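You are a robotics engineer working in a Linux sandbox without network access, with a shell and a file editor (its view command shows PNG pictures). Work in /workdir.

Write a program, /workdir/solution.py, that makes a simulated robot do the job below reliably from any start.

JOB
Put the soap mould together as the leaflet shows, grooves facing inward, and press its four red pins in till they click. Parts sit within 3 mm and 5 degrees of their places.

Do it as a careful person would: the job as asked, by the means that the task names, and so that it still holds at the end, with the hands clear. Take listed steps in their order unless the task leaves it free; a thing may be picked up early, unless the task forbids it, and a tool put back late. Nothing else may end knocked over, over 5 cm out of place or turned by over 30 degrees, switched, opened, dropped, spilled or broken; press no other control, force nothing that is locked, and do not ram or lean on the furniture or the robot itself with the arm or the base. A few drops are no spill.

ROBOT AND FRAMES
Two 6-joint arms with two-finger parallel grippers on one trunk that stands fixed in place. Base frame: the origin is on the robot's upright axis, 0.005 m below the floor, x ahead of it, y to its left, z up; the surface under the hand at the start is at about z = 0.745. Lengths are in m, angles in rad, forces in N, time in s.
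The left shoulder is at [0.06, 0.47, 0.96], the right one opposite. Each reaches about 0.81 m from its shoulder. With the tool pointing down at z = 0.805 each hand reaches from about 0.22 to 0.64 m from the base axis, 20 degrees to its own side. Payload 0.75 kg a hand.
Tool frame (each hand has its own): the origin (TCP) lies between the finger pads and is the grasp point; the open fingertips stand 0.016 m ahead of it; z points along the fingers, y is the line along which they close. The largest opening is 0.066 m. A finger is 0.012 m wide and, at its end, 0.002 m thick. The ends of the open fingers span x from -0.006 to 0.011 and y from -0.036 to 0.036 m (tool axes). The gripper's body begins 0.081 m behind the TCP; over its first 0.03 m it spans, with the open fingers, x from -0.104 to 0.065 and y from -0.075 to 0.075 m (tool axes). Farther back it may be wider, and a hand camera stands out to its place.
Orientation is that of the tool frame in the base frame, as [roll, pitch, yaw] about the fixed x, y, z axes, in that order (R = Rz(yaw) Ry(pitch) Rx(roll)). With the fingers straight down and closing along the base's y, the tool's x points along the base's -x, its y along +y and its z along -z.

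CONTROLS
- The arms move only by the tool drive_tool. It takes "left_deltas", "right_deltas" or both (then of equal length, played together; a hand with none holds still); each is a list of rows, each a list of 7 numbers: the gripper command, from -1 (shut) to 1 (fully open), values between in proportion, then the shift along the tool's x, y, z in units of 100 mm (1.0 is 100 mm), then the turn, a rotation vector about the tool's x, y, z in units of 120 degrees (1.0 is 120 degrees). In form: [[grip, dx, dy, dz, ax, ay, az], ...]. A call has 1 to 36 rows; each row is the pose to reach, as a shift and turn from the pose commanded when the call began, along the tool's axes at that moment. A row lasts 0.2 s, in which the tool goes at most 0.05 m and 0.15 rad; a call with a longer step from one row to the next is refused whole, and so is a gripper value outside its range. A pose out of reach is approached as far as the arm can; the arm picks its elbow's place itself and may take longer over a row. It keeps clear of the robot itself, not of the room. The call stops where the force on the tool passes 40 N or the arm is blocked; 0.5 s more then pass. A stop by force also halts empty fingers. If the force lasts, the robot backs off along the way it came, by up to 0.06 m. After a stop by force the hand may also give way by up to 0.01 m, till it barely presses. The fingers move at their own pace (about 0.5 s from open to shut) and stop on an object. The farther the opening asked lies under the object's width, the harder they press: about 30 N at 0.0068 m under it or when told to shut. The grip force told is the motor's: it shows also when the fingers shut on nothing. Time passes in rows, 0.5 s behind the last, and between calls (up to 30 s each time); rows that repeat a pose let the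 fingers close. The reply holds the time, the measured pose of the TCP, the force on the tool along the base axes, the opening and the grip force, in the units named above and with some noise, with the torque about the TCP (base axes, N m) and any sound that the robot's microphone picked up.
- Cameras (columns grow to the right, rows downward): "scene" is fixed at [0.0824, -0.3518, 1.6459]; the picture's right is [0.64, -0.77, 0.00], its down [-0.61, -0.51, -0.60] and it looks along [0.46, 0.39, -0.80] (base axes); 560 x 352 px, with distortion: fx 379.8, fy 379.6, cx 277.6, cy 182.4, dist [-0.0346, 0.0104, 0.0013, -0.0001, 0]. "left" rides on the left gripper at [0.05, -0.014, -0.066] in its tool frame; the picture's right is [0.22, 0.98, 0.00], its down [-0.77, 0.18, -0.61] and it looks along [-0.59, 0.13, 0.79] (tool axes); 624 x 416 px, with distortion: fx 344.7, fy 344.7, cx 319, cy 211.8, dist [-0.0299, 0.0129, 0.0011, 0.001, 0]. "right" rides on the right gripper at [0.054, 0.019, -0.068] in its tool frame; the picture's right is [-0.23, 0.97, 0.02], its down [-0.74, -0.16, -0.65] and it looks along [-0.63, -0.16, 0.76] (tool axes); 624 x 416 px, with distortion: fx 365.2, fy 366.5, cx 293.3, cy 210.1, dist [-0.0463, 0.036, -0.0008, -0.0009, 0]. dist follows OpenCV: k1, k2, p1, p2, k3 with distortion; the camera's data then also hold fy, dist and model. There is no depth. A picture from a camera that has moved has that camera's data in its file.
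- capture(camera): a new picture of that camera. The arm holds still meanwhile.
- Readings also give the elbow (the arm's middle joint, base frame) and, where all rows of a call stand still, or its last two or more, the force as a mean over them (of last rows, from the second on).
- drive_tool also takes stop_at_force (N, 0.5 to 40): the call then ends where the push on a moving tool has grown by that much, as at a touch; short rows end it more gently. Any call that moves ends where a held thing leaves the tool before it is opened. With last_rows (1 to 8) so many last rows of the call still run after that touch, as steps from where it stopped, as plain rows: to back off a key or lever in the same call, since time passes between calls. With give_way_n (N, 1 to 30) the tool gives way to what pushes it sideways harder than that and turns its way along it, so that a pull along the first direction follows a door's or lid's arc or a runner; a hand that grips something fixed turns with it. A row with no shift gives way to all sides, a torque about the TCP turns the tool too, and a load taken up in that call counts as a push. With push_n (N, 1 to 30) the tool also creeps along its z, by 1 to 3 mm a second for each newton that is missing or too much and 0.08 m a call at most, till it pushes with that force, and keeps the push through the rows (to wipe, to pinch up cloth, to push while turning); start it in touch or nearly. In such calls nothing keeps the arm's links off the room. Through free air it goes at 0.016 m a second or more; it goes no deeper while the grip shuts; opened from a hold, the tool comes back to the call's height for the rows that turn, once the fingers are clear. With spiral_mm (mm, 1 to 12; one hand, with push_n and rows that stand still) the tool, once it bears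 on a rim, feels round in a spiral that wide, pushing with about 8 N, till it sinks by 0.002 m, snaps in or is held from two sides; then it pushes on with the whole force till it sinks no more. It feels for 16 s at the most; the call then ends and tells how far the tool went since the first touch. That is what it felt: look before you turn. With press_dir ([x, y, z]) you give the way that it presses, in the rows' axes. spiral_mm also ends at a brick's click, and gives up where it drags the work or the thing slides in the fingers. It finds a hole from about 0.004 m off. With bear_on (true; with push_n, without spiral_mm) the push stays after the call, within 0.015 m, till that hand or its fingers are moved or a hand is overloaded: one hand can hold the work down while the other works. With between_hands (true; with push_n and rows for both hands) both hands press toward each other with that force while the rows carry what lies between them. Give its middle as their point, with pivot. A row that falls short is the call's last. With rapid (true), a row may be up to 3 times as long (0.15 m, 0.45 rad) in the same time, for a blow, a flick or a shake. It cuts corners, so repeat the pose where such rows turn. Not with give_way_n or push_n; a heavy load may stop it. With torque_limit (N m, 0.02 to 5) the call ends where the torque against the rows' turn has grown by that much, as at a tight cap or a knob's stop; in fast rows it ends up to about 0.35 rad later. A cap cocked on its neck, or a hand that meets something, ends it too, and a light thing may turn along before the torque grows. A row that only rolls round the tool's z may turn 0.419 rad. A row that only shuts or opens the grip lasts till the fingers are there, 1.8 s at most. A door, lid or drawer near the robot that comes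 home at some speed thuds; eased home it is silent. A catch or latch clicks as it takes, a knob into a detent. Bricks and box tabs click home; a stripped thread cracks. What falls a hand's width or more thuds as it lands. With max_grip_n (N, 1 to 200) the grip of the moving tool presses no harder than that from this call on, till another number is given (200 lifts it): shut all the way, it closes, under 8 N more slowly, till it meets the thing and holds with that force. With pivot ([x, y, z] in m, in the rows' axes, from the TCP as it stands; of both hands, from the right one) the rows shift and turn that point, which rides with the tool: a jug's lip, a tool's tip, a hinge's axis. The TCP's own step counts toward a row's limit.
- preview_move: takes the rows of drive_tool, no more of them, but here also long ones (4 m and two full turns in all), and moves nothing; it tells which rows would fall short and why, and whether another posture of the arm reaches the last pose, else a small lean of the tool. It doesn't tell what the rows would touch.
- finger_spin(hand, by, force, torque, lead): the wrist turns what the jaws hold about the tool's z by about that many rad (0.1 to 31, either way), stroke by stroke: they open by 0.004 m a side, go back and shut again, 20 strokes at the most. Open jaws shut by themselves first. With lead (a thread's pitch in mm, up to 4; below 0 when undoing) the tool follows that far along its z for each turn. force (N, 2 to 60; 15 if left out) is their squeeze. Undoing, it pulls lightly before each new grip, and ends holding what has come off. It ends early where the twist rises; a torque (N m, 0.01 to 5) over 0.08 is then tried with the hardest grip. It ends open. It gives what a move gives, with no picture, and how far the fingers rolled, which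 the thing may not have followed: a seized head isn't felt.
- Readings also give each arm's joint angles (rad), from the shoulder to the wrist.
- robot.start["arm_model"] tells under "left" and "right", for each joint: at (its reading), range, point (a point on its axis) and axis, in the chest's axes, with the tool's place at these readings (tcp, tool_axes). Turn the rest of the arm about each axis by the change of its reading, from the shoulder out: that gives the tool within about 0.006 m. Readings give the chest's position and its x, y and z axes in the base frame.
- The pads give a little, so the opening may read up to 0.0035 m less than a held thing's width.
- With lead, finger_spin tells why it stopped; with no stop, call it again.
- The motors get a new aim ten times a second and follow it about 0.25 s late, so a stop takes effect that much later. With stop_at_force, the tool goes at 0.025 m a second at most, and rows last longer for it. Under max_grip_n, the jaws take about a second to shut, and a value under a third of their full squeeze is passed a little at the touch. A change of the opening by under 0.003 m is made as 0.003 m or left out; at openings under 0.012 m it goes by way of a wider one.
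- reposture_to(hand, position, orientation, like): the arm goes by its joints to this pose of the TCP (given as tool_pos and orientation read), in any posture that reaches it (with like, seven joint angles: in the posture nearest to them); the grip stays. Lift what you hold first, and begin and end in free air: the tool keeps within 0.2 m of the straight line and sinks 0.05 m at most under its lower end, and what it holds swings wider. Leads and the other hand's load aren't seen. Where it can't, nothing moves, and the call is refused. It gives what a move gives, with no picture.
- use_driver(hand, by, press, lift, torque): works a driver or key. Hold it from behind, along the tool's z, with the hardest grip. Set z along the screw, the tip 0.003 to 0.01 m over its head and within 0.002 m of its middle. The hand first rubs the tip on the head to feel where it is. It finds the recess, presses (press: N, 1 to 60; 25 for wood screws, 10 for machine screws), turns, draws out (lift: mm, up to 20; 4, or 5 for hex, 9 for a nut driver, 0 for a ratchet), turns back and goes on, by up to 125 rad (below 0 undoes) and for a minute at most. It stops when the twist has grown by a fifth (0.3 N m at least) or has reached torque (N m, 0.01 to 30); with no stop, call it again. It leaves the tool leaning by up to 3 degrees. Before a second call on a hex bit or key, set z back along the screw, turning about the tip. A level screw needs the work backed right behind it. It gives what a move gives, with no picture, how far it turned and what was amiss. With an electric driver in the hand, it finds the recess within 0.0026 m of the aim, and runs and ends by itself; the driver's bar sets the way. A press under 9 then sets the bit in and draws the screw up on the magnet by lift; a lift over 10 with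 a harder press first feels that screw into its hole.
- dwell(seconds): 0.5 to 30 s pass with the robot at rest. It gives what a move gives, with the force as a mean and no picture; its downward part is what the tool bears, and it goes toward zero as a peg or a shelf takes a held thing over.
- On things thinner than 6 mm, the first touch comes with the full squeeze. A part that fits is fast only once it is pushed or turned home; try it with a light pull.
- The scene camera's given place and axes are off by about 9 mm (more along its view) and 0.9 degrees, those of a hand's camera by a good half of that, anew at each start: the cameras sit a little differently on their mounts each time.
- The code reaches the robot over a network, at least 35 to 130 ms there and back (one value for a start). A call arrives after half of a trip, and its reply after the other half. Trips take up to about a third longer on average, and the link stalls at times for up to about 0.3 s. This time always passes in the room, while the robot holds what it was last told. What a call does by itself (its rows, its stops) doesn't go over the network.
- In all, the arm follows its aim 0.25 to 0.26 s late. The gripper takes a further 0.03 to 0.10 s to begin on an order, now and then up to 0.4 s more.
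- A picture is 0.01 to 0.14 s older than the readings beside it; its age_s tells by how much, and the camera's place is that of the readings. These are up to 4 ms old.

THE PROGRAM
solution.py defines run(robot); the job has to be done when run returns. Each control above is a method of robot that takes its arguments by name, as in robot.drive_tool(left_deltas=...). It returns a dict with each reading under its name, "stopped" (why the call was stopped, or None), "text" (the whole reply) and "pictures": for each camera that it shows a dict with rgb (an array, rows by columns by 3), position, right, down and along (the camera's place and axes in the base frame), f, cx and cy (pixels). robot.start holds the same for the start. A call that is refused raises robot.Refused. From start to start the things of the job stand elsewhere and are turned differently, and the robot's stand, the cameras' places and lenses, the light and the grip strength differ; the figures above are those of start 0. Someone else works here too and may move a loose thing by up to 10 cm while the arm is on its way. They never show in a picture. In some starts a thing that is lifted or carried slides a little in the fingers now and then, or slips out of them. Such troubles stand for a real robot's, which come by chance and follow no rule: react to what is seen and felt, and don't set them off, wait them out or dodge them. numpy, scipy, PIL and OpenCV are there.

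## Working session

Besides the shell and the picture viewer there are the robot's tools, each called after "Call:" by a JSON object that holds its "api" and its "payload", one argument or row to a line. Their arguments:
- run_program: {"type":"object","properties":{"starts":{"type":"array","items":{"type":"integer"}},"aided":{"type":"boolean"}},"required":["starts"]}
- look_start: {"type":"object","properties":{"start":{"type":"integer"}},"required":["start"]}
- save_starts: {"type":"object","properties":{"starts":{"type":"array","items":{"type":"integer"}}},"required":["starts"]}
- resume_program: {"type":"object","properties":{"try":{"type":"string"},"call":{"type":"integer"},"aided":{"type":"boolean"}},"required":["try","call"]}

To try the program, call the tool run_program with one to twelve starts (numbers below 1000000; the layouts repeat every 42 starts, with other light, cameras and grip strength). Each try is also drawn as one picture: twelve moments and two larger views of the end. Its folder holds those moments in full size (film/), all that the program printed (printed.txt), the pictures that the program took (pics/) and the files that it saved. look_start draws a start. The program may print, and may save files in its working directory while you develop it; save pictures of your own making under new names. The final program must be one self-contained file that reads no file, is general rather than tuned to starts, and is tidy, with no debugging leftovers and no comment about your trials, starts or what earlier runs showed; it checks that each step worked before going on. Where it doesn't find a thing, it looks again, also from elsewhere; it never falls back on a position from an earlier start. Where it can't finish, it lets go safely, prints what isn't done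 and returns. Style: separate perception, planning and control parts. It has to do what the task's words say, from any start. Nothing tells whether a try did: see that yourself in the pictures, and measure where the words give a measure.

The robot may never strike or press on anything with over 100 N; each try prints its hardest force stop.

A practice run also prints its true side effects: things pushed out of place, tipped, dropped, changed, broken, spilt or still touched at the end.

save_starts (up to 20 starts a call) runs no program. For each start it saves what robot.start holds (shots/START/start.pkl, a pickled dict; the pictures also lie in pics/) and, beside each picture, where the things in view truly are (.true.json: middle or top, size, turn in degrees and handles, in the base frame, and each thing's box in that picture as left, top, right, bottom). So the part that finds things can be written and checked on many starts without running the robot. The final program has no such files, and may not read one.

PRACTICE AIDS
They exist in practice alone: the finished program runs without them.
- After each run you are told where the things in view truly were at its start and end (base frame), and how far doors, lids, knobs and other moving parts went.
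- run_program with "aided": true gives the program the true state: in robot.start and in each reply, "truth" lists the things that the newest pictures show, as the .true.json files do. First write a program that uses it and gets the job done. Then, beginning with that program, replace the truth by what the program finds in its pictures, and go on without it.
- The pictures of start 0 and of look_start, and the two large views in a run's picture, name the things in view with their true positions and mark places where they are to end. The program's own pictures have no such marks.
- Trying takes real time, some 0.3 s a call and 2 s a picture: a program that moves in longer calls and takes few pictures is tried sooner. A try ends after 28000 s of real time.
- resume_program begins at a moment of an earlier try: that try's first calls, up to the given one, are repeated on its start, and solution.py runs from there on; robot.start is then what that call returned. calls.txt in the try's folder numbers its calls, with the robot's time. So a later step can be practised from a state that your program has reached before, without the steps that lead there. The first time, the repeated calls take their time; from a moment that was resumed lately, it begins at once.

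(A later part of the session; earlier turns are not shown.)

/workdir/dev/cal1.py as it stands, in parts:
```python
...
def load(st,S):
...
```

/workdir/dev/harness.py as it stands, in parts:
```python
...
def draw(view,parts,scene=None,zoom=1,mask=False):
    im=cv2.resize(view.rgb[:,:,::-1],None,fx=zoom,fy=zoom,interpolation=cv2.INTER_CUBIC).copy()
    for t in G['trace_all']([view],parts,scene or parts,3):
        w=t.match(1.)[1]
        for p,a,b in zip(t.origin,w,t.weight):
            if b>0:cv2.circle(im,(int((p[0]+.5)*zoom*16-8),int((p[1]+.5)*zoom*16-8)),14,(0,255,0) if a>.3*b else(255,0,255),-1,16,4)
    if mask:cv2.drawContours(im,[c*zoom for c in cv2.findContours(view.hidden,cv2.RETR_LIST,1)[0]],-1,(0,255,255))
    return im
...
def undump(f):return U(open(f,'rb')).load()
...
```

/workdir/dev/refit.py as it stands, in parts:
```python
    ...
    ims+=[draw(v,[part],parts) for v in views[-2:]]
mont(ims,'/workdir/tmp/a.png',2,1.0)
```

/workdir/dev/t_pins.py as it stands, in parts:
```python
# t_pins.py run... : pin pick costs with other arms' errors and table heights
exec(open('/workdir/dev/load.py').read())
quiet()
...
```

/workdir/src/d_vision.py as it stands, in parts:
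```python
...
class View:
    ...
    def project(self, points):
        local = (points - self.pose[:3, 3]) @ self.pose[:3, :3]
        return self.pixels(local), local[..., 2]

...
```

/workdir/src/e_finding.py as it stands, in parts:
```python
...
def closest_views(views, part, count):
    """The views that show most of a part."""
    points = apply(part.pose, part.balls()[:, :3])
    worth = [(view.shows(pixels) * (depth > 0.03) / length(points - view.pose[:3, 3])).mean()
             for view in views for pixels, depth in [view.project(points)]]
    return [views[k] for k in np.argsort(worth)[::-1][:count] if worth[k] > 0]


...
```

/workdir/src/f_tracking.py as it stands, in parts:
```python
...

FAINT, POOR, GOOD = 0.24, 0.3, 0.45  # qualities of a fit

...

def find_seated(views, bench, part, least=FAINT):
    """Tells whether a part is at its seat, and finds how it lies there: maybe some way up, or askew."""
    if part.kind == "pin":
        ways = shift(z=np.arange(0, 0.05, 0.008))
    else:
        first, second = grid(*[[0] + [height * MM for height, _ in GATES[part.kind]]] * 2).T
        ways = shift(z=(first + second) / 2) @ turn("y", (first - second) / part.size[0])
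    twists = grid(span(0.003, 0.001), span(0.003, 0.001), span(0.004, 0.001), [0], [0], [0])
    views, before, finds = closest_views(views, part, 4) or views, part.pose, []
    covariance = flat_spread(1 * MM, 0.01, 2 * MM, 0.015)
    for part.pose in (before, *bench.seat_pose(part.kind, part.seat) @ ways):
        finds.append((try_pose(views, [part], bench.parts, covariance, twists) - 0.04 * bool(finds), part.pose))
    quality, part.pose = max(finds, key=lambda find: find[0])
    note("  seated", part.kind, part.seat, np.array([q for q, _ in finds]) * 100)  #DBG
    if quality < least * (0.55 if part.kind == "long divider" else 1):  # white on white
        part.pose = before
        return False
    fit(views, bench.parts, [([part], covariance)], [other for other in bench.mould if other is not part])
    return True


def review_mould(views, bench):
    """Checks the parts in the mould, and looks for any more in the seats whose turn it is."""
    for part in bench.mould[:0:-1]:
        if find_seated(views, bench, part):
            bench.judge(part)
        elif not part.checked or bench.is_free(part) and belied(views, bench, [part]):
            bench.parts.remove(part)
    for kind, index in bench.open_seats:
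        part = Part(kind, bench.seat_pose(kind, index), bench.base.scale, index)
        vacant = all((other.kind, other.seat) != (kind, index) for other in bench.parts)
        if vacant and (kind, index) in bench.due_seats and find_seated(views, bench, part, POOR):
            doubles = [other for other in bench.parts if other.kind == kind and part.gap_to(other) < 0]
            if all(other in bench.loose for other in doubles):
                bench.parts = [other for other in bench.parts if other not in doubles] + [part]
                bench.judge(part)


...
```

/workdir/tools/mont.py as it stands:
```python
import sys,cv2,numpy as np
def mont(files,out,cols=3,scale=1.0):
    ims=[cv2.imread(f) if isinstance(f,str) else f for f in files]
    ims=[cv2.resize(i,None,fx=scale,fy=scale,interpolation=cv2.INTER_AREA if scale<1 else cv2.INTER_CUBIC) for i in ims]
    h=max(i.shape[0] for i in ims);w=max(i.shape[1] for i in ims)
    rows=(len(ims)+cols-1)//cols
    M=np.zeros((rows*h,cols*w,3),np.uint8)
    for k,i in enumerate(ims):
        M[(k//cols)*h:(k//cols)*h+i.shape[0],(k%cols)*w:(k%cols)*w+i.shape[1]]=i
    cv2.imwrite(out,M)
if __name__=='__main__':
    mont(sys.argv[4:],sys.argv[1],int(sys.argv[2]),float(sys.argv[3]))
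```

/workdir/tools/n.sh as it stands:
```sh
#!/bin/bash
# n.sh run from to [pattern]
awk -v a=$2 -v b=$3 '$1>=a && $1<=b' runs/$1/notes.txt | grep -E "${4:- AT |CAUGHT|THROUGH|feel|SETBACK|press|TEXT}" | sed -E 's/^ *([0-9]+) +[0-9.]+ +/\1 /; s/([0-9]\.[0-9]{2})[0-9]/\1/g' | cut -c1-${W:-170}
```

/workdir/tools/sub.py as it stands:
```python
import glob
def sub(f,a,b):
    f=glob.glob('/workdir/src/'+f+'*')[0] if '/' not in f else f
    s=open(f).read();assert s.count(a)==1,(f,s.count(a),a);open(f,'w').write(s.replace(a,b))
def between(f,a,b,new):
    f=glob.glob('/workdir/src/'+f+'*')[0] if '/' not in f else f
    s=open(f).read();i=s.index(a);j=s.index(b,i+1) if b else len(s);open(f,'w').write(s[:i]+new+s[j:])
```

```bash
cd /workdir && export OPENBLAS_NUM_THREADS=1 && grep -n "INJECT" runs/034_start102/notes.txt | cut -c1-100; W=190 tools/n.sh 034_start102 800 1000 'INJECT|seated long div|PLACED long div|SETBACK|ROUTE|STOCK|guesses long div|grip' | head -40; W=190 tools/n.sh 034_start102 1200 1300 'seated long div|PLACED long div'; echo; W=190 tools/n.sh 034_start127 380 830 'INJECT|seated short|PLACED short|SETBACK|ROUTE|STOCK|guesses short wall' | head -50
```

```text
378: 319  481.1 TEXT INJECT short wall [493.4 298.6 828.2]
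893: 697 1096.9 TEXT INJECT long divider [601.7 -189.6 836.1]
833 seated long divider 1 [46.8 46.9 4.6 14.4 3.5]
833 PLACED long divider 1 True [1.5 0.8 -1.1 1.4 -0.6 0.6 1.2 -0.0 -0.3]
833 ROUTE 2.3 short divider pick R x42 z24 t27u at [565.8 -237.7]
841 grip 1.80 3.07 32.30
842 ROUTE 0.8 short divider fit R 3
996 ROUTE 5.9 short divider pick R x56 z17 t27u at [510.3 -307.6]
1231 seated long divider 1 [74.3 69.8 24.0 25.8 18.2]
1231 PLACED long divider 1 True [0.6 0.6 0.2 0.6 0.6 -0.2 0.7 0.6 -0.0]
1231 seated long divider 0 [11.3 7.3 3.8 5.9 4.7]

405 seated short wall 0 [21.6 17.6 8.4 15.1 17.7 9.2 7.1 10.2 8.0 14.9 7.6 11.0 11.9 18.1 6.3 16.0 18.0]
405 seated short wall 1 [16.6 12.6 7.2 5.4 14.8 3.2 5.5 11.7 3.1 8.3 6.7 10.1 12.6 13.9 7.1 6.6 13.2]
405 STOCK 17 []
429 seated short wall 0 [34.2 30.2 14.0 14.4 23.0 13.6 10.7 13.2 13.9 25.0 10.8 11.9 24.4 24.2 12.2 15.0 23.2]
429 PLACED short wall 0 False [2.0 -2.0 2.8 2.0 -1.7 -1.6 2.9 -1.9 0.6]
429 seated short wall 1 [15.9 11.9 7.7 8.8 12.5 7.0 6.4 12.7 4.5 4.5 8.9 11.3 7.8 13.4 7.9 8.7 11.9]
429 STOCK 18 []
429 SETBACK the short wall is stuck
455 seated short wall 0 [25.1 22.1 6.7 8.5 21.5 7.5 8.2 4.2 6.4 9.3 9.5 6.9 8.6 19.1 4.5 6.9 17.5]
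455 PLACED short wall 0 True [3.8 -1.5 -5.3 3.8 -3.1 -4.4 3.6 -2.1 -4.8]
455 seated short wall 1 [11.9 7.9 3.9 7.6 8.2 4.8 1.1 3.9 4.2 7.4 3.1 8.4 10.1 7.3 2.8 6.9 8.1]
455 STOCK 18 []
455 ROUTE 5.2 short wall pick L x0 z20 t-15d at [612.9 274.2]
463 ROUTE 5.1 short wall put down L [563.8 478.0 771.1]
473 ROUTE 0.3 short wall pick L x14 z20 t15u at [560.0 480.0]
481 ROUTE 0.1 short wall fit L 1
520 seated short wall 1 [69.6 14.9 12.9 20.2 15.5 16.9 17.0 31.4 16.1 31.7 17.5 65.8 34.0 16.6 11.4 39.0 16.8]
520 PLACED short wall 1 False [4.2 -1.3 21.2 4.2 -0.5 21.0 4.2 -0.8 21.1]
524 seated short wall 1 [70.5 15.4 7.9 10.3 14.0 11.8 14.9 23.1 12.7 14.7 13.1 66.4 22.4 15.8 7.7 18.6 16.1]
524 PLACED short wall 1 False [4.4 -2.2 21.1 4.4 -0.6 20.9 4.4 -1.3 21.0]
532 seated short wall 1 [14.2 72.1 12.4 22.5 72.0 11.6 6.9 6.5 11.3 47.0 5.9 10.8 38.8 72.1 8.9 36.4 72.1]
532 PLACED short wall 1 True [-0.4 -1.9 0.7 -0.4 -0.5 0.4 -0.3 -1.4 0.5]
532 ROUTE 0.5 pin pick R h57 a60d at [357.7 -138.8]
540 ROUTE 0.5 pin fit R 3
571 SETBACK the pin does not sit in its place
597 seated short wall 1 [79.6 75.6 11.5 21.6 75.7 20.4 6.0 21.1 16.2 70.0 6.8 22.3 66.5 75.5 10.1 33.0 75.3]
597 PLACED short wall 1 True [-0.5 -1.7 1.1 -0.5 -0.6 0.2 -0.3 -1.1 0.6]
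597 seated short wall 0 [28.3 15.8 7.4 9.4 15.6 8.8 6.7 8.3 9.1 8.7 6.8 7.5 8.8 14.7 7.1 7.0 9.4]
597 PLACED short wall 0 False [6.8 -0.3 -13.5 6.7 2.7 -9.7 6.0 1.4 -11.6]
597 STOCK 16 ['pin']
621 seated short wall 1 [79.0 75.1 13.9 32.2 75.1 17.2 7.0 12.1 18.0 65.0 7.0 16.8 64.6 75.0 10.3 39.1 75.0]
621 PLACED short wall 1 True [-0.6 -1.7 1.2 -0.6 -0.7 0.3 -0.4 -1.1 0.7]
621 seated short wall 0 [25.7 16.6 6.3 9.7 16.2 7.8 7.1 7.2 7.9 8.2 4.9 5.5 7.6 16.5 6.1 9.1 16.4]
621 PLACED short wall 0 False [8.2 -3.3 -11.5 8.1 3.0 -10.7 8.0 0.1 -11.1]
621 STOCK 17 ['pin']
621 SETBACK the short wall is stuck
647 seated short wall 1 [75.6 71.4 22.9 41.0 70.9 28.2 7.4 14.5 27.6 50.9 14.1 17.3 49.6 71.4 21.4 40.4 71.4]
647 PLACED short wall 1 True [-0.7 -0.8 1.0 -0.7 0.2 0.5 -0.6 -1.2 0.8]
647 seated short wall 0 [21.8 9.9 9.4 8.7 8.8 6.8 8.7 11.9 6.2 8.0 8.1 9.9 7.1 8.0 7.9 8.4 8.1]
647 seated short wall 0 [12.4 8.4 8.6 9.2 9.8 7.4 8.5 12.3 5.8 8.1 8.0 10.8 8.5 8.2 8.1 8.7 8.9]
647 STOCK 16 ['pin']
671 seated short wall 1 [76.2 71.2 20.2 43.7 71.2 25.2 7.3 14.4 26.9 52.9 9.7 21.8 49.0 71.8 19.5 41.5 71.3]
671 PLACED short wall 1 True [-0.6 -0.6 1.1 -0.6 0.4 0.4 -0.4 -1.2 0.7]
671 seated short wall 0 [18.8 14.8 10.0 13.9 14.5 13.3 11.0 11.1 12.0 13.3 9.7 11.1 13.1 15.4 10.4 13.3 14.5]
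671 STOCK 17 ['pin']
671 SETBACK there is no way to put in a short wall
697 seated short wall 1 [75.8 71.6 17.0 51.7 71.4 17.8 3.4 12.6 21.3 30.8 9.2 13.9 30.8 71.7 13.0 46.3 71.4]
697 PLACED short wall 1 True [-0.3 -0.9 0.9 -0.3 0.2 0.5 -0.3 -1.3 0.7]
697 seated short wall 0 [19.9 15.9 2.2 6.6 15.5 3.9 0.0 1.2 5.0 5.8 2.4 3.0 7.4 15.2 2.6 5.3 14.7]
697 STOCK 18 []
```

```bash
cd /workdir && export OPENBLAS_NUM_THREADS=1 && W=190 tools/n.sh 034_start102 690 800 'INJECT|seated long div|PLACED long div|SETBACK|ROUTE|STOCK|guesses long div|grip|follow' | head -40; python - <<'EOF'
import glob,re,numpy as np
from collections import defaultdict
Q=defaultdict(list)
for f in sorted(glob.glob('runs/03[0-4]*/notes.txt')):
    L=open(f).read().split('\n')
    for i,l in enumerate(L):
        m=re.search(r'seated (.*) (\d) \[(.*)\]',l)
        if m:
            q=np.array(m[3].split(),float).max()
            ins=' mould [' in L[i+1] 
            Q[m[1],'inspect' if ins else 'review' if 'PLACED' in L[i+1] else 'absent'].append(q)
for k in sorted(Q):print(k,len(Q[k]),np.percentile(Q[k],[0,1,3,10,50,90,97,100]).round())
EOF
```

```text
691 follow long divider 7 0.64 [-0.1 -0.1 0.2 2.8 4.3 1.2]
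691 follow long divider 1 0.64 [-0.3 0.6 -0.0 -1.9 -3.1 0.1]
691 follow holder 1 0.28 [0.1 -0.1 0.0 -0.0 -0.0 4.3]
691 follow long divider 1 0.63 [0.0 0.5 -0.0 2.5 0.4 1.4]
693 follow long divider 7 0.66 [0.3 -0.2 0.0 -1.8 3.3 0.1]
693 follow long divider 1 0.67 [0.3 -0.1 -0.1 2.8 -0.3 0.3]
693 follow holder 1 0.35 [0.3 -0.1 0.1 -0.1 0.0 6.5]
693 follow long divider 1 0.68 [0.1 0.1 -0.1 -0.0 -1.5 0.0]
696 grip 1.80 3.07 31.40
697 TEXT INJECT long divider [601.7 -189.6 836.1]
699 SETBACK the long divider slipped out of the right hand
729 seated long divider 0 [2.5 -1.5 3.0 -2.5 6.2]
729 seated long divider 1 [1.6 -2.4 -3.0 1.8 3.5]
729 guesses long divider [63.4 59.9 55.0 52.3 47.8 42.5 27.8 24.3 24.2 22.6 21.9 21.5]
729 guesses long divider [63.4 59.9 55.0 52.3 47.8 42.5 31.7 28.2 27.8 24.3 24.2 22.6]
729 guesses long divider [74.2 74.2 64.8 64.8 63.4 62.7 62.7 59.9 57.0 57.0 56.4 56.4]
729 guesses long divider [74.2 74.2 64.8 64.8 63.4 62.7 62.7 59.9 57.0 57.0 56.4 56.4]
729 STOCK 18 []
729 ROUTE 9.0 long divider pick R x-40 z15 t-180d at [597.1 -197.5]
731 follow long divider 1 0.40 [1.1 1.1 -3.9 -40.7 6.8 -2.0]
731 follow holder 1 0.50 [0.8 0.3 0.0 0.0 -0.0 -5.5]
731 follow long divider 1 0.41 [-4.6 -1.5 -0.4 -24.7 -55.7 -25.3]
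733 follow long divider 1 0.45 [0.3 0.2 -0.6 -5.5 0.0 -1.1]
733 follow short divider 1 0.43 [-0.2 -0.7 -0.0 2.8 -2.9 2.0]
733 follow holder 1 0.52 [0.3 -0.5 0.0 -0.0 -0.0 -0.3]
733 follow long divider 1 0.44 [0.1 -0.7 0.6 21.2 5.9 5.2]
736 grip 0.00 3.07 25.80
737 SETBACK the right hand missed the long divider
768 seated long divider 0 [19.1 15.1 6.3 4.1 8.7]
768 PLACED long divider 0 True [0.0 3.4 -1.7 0.0 2.3 -0.6 -0.2 3.7 -1.2]
768 seated long divider 1 [3.7 -0.3 2.5 -1.3 12.6]
768 guesses long divider [62.1 60.7 59.8 58.7 57.0 51.8 25.1 23.1 21.1 20.5 17.7 17.1]
768 guesses long divider [62.1 60.7 59.8 58.7 57.0 51.8 36.0 33.2 25.1 23.1 21.1 20.5]
768 guesses long divider [65.6 65.6 62.1 60.7 59.8 58.7 57.3 57.3 57.0 55.5 55.5 55.3]
768 guesses long divider [65.6 65.6 62.1 60.7 59.8 58.7 57.3 57.3 57.0 55.5 55.5 55.3]
768 STOCK 18 []
768 ROUTE 6.6 long divider pick R x56 z17 t15u at [600.5 -190.5]
770 follow holder 1 0.29 [1.9 1.2 -0.0 0.0 0.0 2.0]
770 follow long divider 1 0.54 [0.2 -1.1 -0.1 0.9 -0.2 1.9]
772 follow holder 1 0.40 [2.3 1.8 -0.0 -0.0 0.0 1.6]
('long divider', 'absent') 45 [ 2.  2.  2.  3.  6. 11. 13. 15.]
('long divider', 'inspect') 35 [23. 23. 24. 30. 41. 52. 55. 56.]
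('long divider', 'review') 77 [19. 30. 33. 38. 66. 73. 74. 76.]
('long wall', 'absent') 205 [ 4.  4.  6.  8. 14. 23. 68. 74.]
('long wall', 'inspect') 55 [57. 57. 58. 61. 66. 73. 74. 75.]
('long wall', 'review') 353 [51. 59. 61. 65. 71. 76. 78. 81.]
('pin', 'absent') 120 [ 0.  0.  0.  6. 12. 20. 25. 71.]
('pin', 'inspect') 83 [51. 57. 59. 62. 69. 73. 75. 76.]
('pin', 'review') 339 [31. 45. 51. 59. 70. 75. 76. 79.]
('short divider', 'absent') 18 [ 4.  4.  4.  4.  5. 14. 18. 19.]
('short divider', 'inspect') 71 [44. 46. 50. 54. 59. 63. 65. 67.]
('short divider', 'review') 94 [32. 44. 47. 51. 58. 63. 69. 70.]
('short wall', 'absent') 186 [12. 12. 13. 17. 67. 72. 73. 74.]
('short wall', 'inspect') 214 [55. 56. 59. 62. 67. 72. 75. 79.]
('short wall', 'review') 281 [25. 33. 54. 61. 69. 76. 79. 82.]
```

```bash
cd /workdir && export OPENBLAS_NUM_THREADS=1 && cat > tmp/e.py <<'EOF'
exec(open('tools/sub.py').read())
sub('f_','FAINT, POOR, GOOD = 0.24, 0.3, 0.45','POOR, FAIR, GOOD = 0.3, 0.36, 0.45')
sub('f_','least=FAINT','least=FAIR')
sub('f_','(0.55 if part.kind == "long divider" else 1)','(0.58 if part.kind == "long divider" else 1)')
sub('f_','find_seated(views, bench, part, POOR)','find_seated(views, bench, part, GOOD)')
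EOF
python tmp/e.py; cat > dev/stockpic.py <<'EOF'
# stockpic.py kind run:call ... : closest views of what was found of a kind after a stock
exec(open('/workdir/dev/load.py').read())
kind=sys.argv[1].replace('_',' ');ims=[]
for a in sys.argv[2:]:
    d,c=a.split(':');c=int(c)
    views,_=undump(f'runs/{d}/k_{c:04d}_stock.pkl');B=undump(sorted(glob.glob(f'runs/{d}/ck_{c:04d}_*'))[0]).bench
    ps=[p for p in B.loose if p.kind==kind]
    for p in ps:print(a,(p.middle*1e3).round(),'up',p.pose[2,:3],'q %.2f'%p.quality,p.askew)
    ref=min(ps,key=lambda p:p.pose[2,2]-p.askew) if ps and not os.environ.get('H') else [p for p in B.parts if p.kind=='holder'][0]
    for v in closest_views(views,ref,3):
        im=draw(v,ps,B.parts,1);u,w=v.project(ref.middle)[0].astype(int);u=np.clip(u-160,0,304);w=np.clip(w-130,0,156)
        ims.append(im[w:w+260,u:u+320])
mont(ims,'/workdir/tmp/a.png',3,1.3)
EOF
for r in 92 86 103 99; do echo == $r; W=150 tools/n.sh 034_start$r 600 2000 'INJECT long div|SETBACK|ROUTE .* long div|STOCK' | head -24; done; python dev/stockpic.py long_divider 034_start102:729 034_start102:768
```

```text
== 92
601 STOCK 18 []
729 ROUTE 3.2 long divider pick R x56 z22 t41d at [549.5 -220.4]
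741 ROUTE 0.8 long divider fit R 0
742 TEXT INJECT long divider [495.4 41.1 879.6]
744 SETBACK the long divider slipped out of the right hand
774 STOCK 18 []
774 ROUTE 1.5 long divider pick R x56 z15 t27d at [564.4 -197.4]
782 ROUTE 0.2 long divider fit R 1
857 SETBACK there is no way to put in a long divider
887 STOCK 18 []
887 SETBACK there is no way to put in a long divider
917 STOCK 18 []
917 SETBACK there is no way to put in a long divider
947 STOCK 18 []
947 SETBACK there is no way to put in a long divider
977 STOCK 16 ['long divider', 'short divider']
1007 STOCK 18 []
1007 SETBACK there is no way to put in a long divider
1037 STOCK 18 []
1037 ROUTE 10.4 long divider pick R x-98 z22 t-41u at [489.9 46.5]
1045 ROUTE 5.1 long divider hand over R x14 z15 t15u
1059 ROUTE 0.0 long divider fit L 0
== 86
601 SETBACK the long divider slipped out of the right hand
631 STOCK 18 []
657 STOCK 18 []
657 ROUTE 4.1 long divider pick R x-56 z24 t-41u at [600.0 -129.5]
667 SETBACK the long divider slipped out of the right hand
697 STOCK 17 ['short divider']
723 STOCK 18 []
723 ROUTE 9.1 long divider pick R x-98 z19 t-63d flat at [592.6 -116.0]
732 SETBACK the right hand missed the long divider
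763 STOCK 18 []
763 ROUTE 10.9 long divider pick R x49 z19 t-63d flat at [586.4 -133.5]
775 SETBACK the right hand missed the long divider
806 STOCK 18 []
832 STOCK 18 []
832 ROUTE 8.1 long divider pick R x98 z19 t-63d flat at [576.6 -142.1]
842 ROUTE 4.7 long divider hand over R x14 z17 t-15u
854 ROUTE 0.0 long divider fit L 1
894 SETBACK there is no way to put in a long divider
924 STOCK 18 []
950 STOCK 18 []
950 SETBACK there is no way to put in a long divider
980 STOCK 18 []
1006 STOCK 18 []
1006 ROUTE 6.6 long divider pick R x42 z17 t15u at [595.8 -106.4]
== 103
690 ROUTE 4.7 long divider pick R x-70 z15 t-15d at [495.9 -236.8]
698 ROUTE 2.4 long divider fit R 0
768 ROUTE 1.3 long divider pick R x-28 z15 t-15d at [503.8 -264.7]
776 ROUTE 0.2 long divider fit R 1
778 TEXT INJECT long divider [459.8 -17.5 852.9]
780 SETBACK the long divider slipped out of the right hand
810 STOCK 18 []
810 SETBACK there is no way to put in a long divider
840 STOCK 18 []
840 ROUTE 9.8 long divider pick R x49 z18 t90d flat at [438.3 -21.4]
848 ROUTE 5.2 long divider hand over R x-14 z15 t-27u
861 ROUTE 0.1 long divider fit L 1
== 99
608 STOCK 18 []
634 STOCK 18 []
636 SETBACK the block is not where it was
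666 STOCK 18 []
668 SETBACK the block is not where it was
698 STOCK 18 []
1003 ROUTE 0.4 long divider pick R x28 z15 t-0d at [390.7 -322.1]
1012 ROUTE 0.2 long divider fit R 0
1014 TEXT INJECT long divider [439.9 -196.0 877.8]
1016 SETBACK the long divider slipped out of the right hand
1046 STOCK 18 []
1046 ROUTE 0.8 long divider pick R x-42 z15 t-0d at [381.5 -295.1]
1054 ROUTE 0.0 long divider fit R 0
1104 ROUTE 7.8 long divider pick R x49 z18 t-63d flat at [418.9 -214.8]
1111 SETBACK the right hand met something
1142 STOCK 18 []
1168 STOCK 18 []
1168 ROUTE 8.7 long divider pick R x49 z18 t-63d flat at [418.7 -214.3]
1177 SETBACK the right hand met something
1208 STOCK 18 []
1234 STOCK 18 []
1234 ROUTE 10.0 long divider pick R x49 z18 t-63d flat at [419.0 -214.3]
1245 SETBACK the right hand missed the long divider
1276 STOCK 18 []
034_start102:729 [ 597. -198.  792.] up [ 0.02  0.68 -0.74] q 0.57 True
034_start102:729 [ 576. -224.  800.] up [ 0.   -0.63 -0.78] q 0.56 True
034_start102:768 [ 601. -191.  766.] up [-0. -0.  1.] q 0.59 False
```

View /workdir/tmp/a.png

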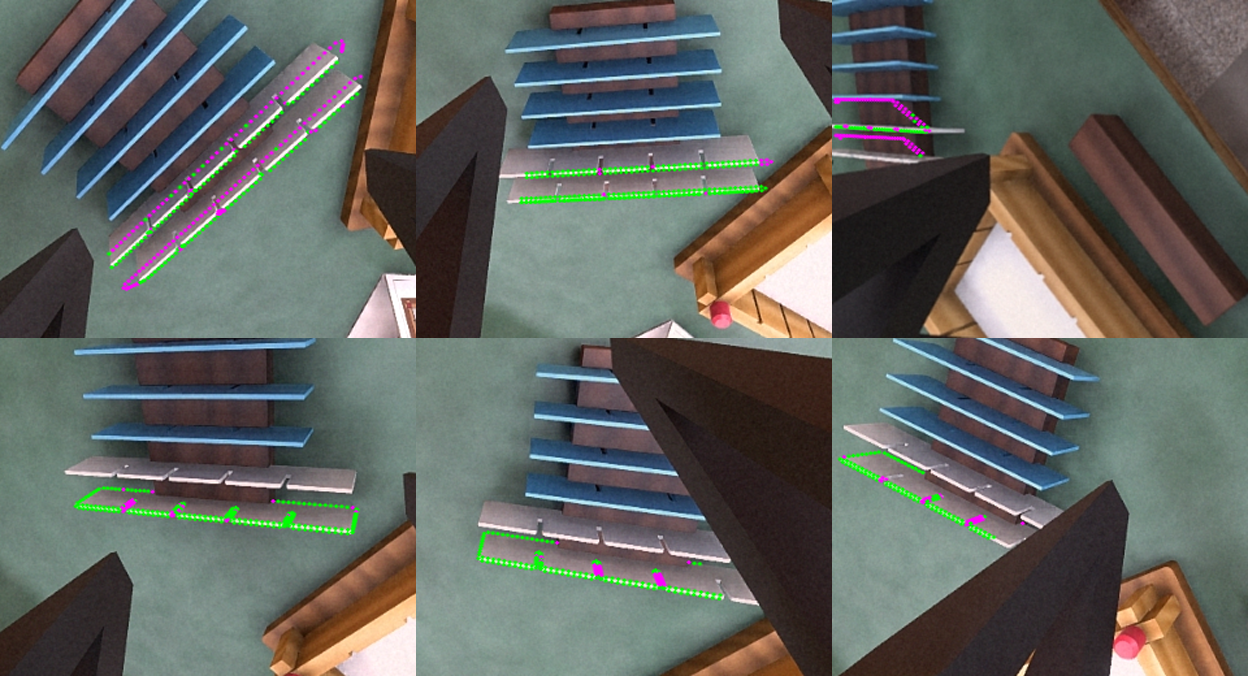

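```bash
cd /workdir && export OPENBLAS_NUM_THREADS=1 && python dev/stockpic.py long_divider 034_start92:887 034_start103:810 034_start99:1168 034_start86:950
```

```text
034_start92:887 [720. -21. 753.] up [-0.01 -0.84 -0.54] q 0.57 True
034_start103:810 [667.  58. 752.] up [ 0.   -0.73 -0.68] q 0.55 True
034_start99:1168 [ 419. -214.  739.] up [-0.    1.   -0.01] q 0.88 False
034_start86:950 [665. 271. 763.] up [0.   0.75 0.66] q 0.58 True
```

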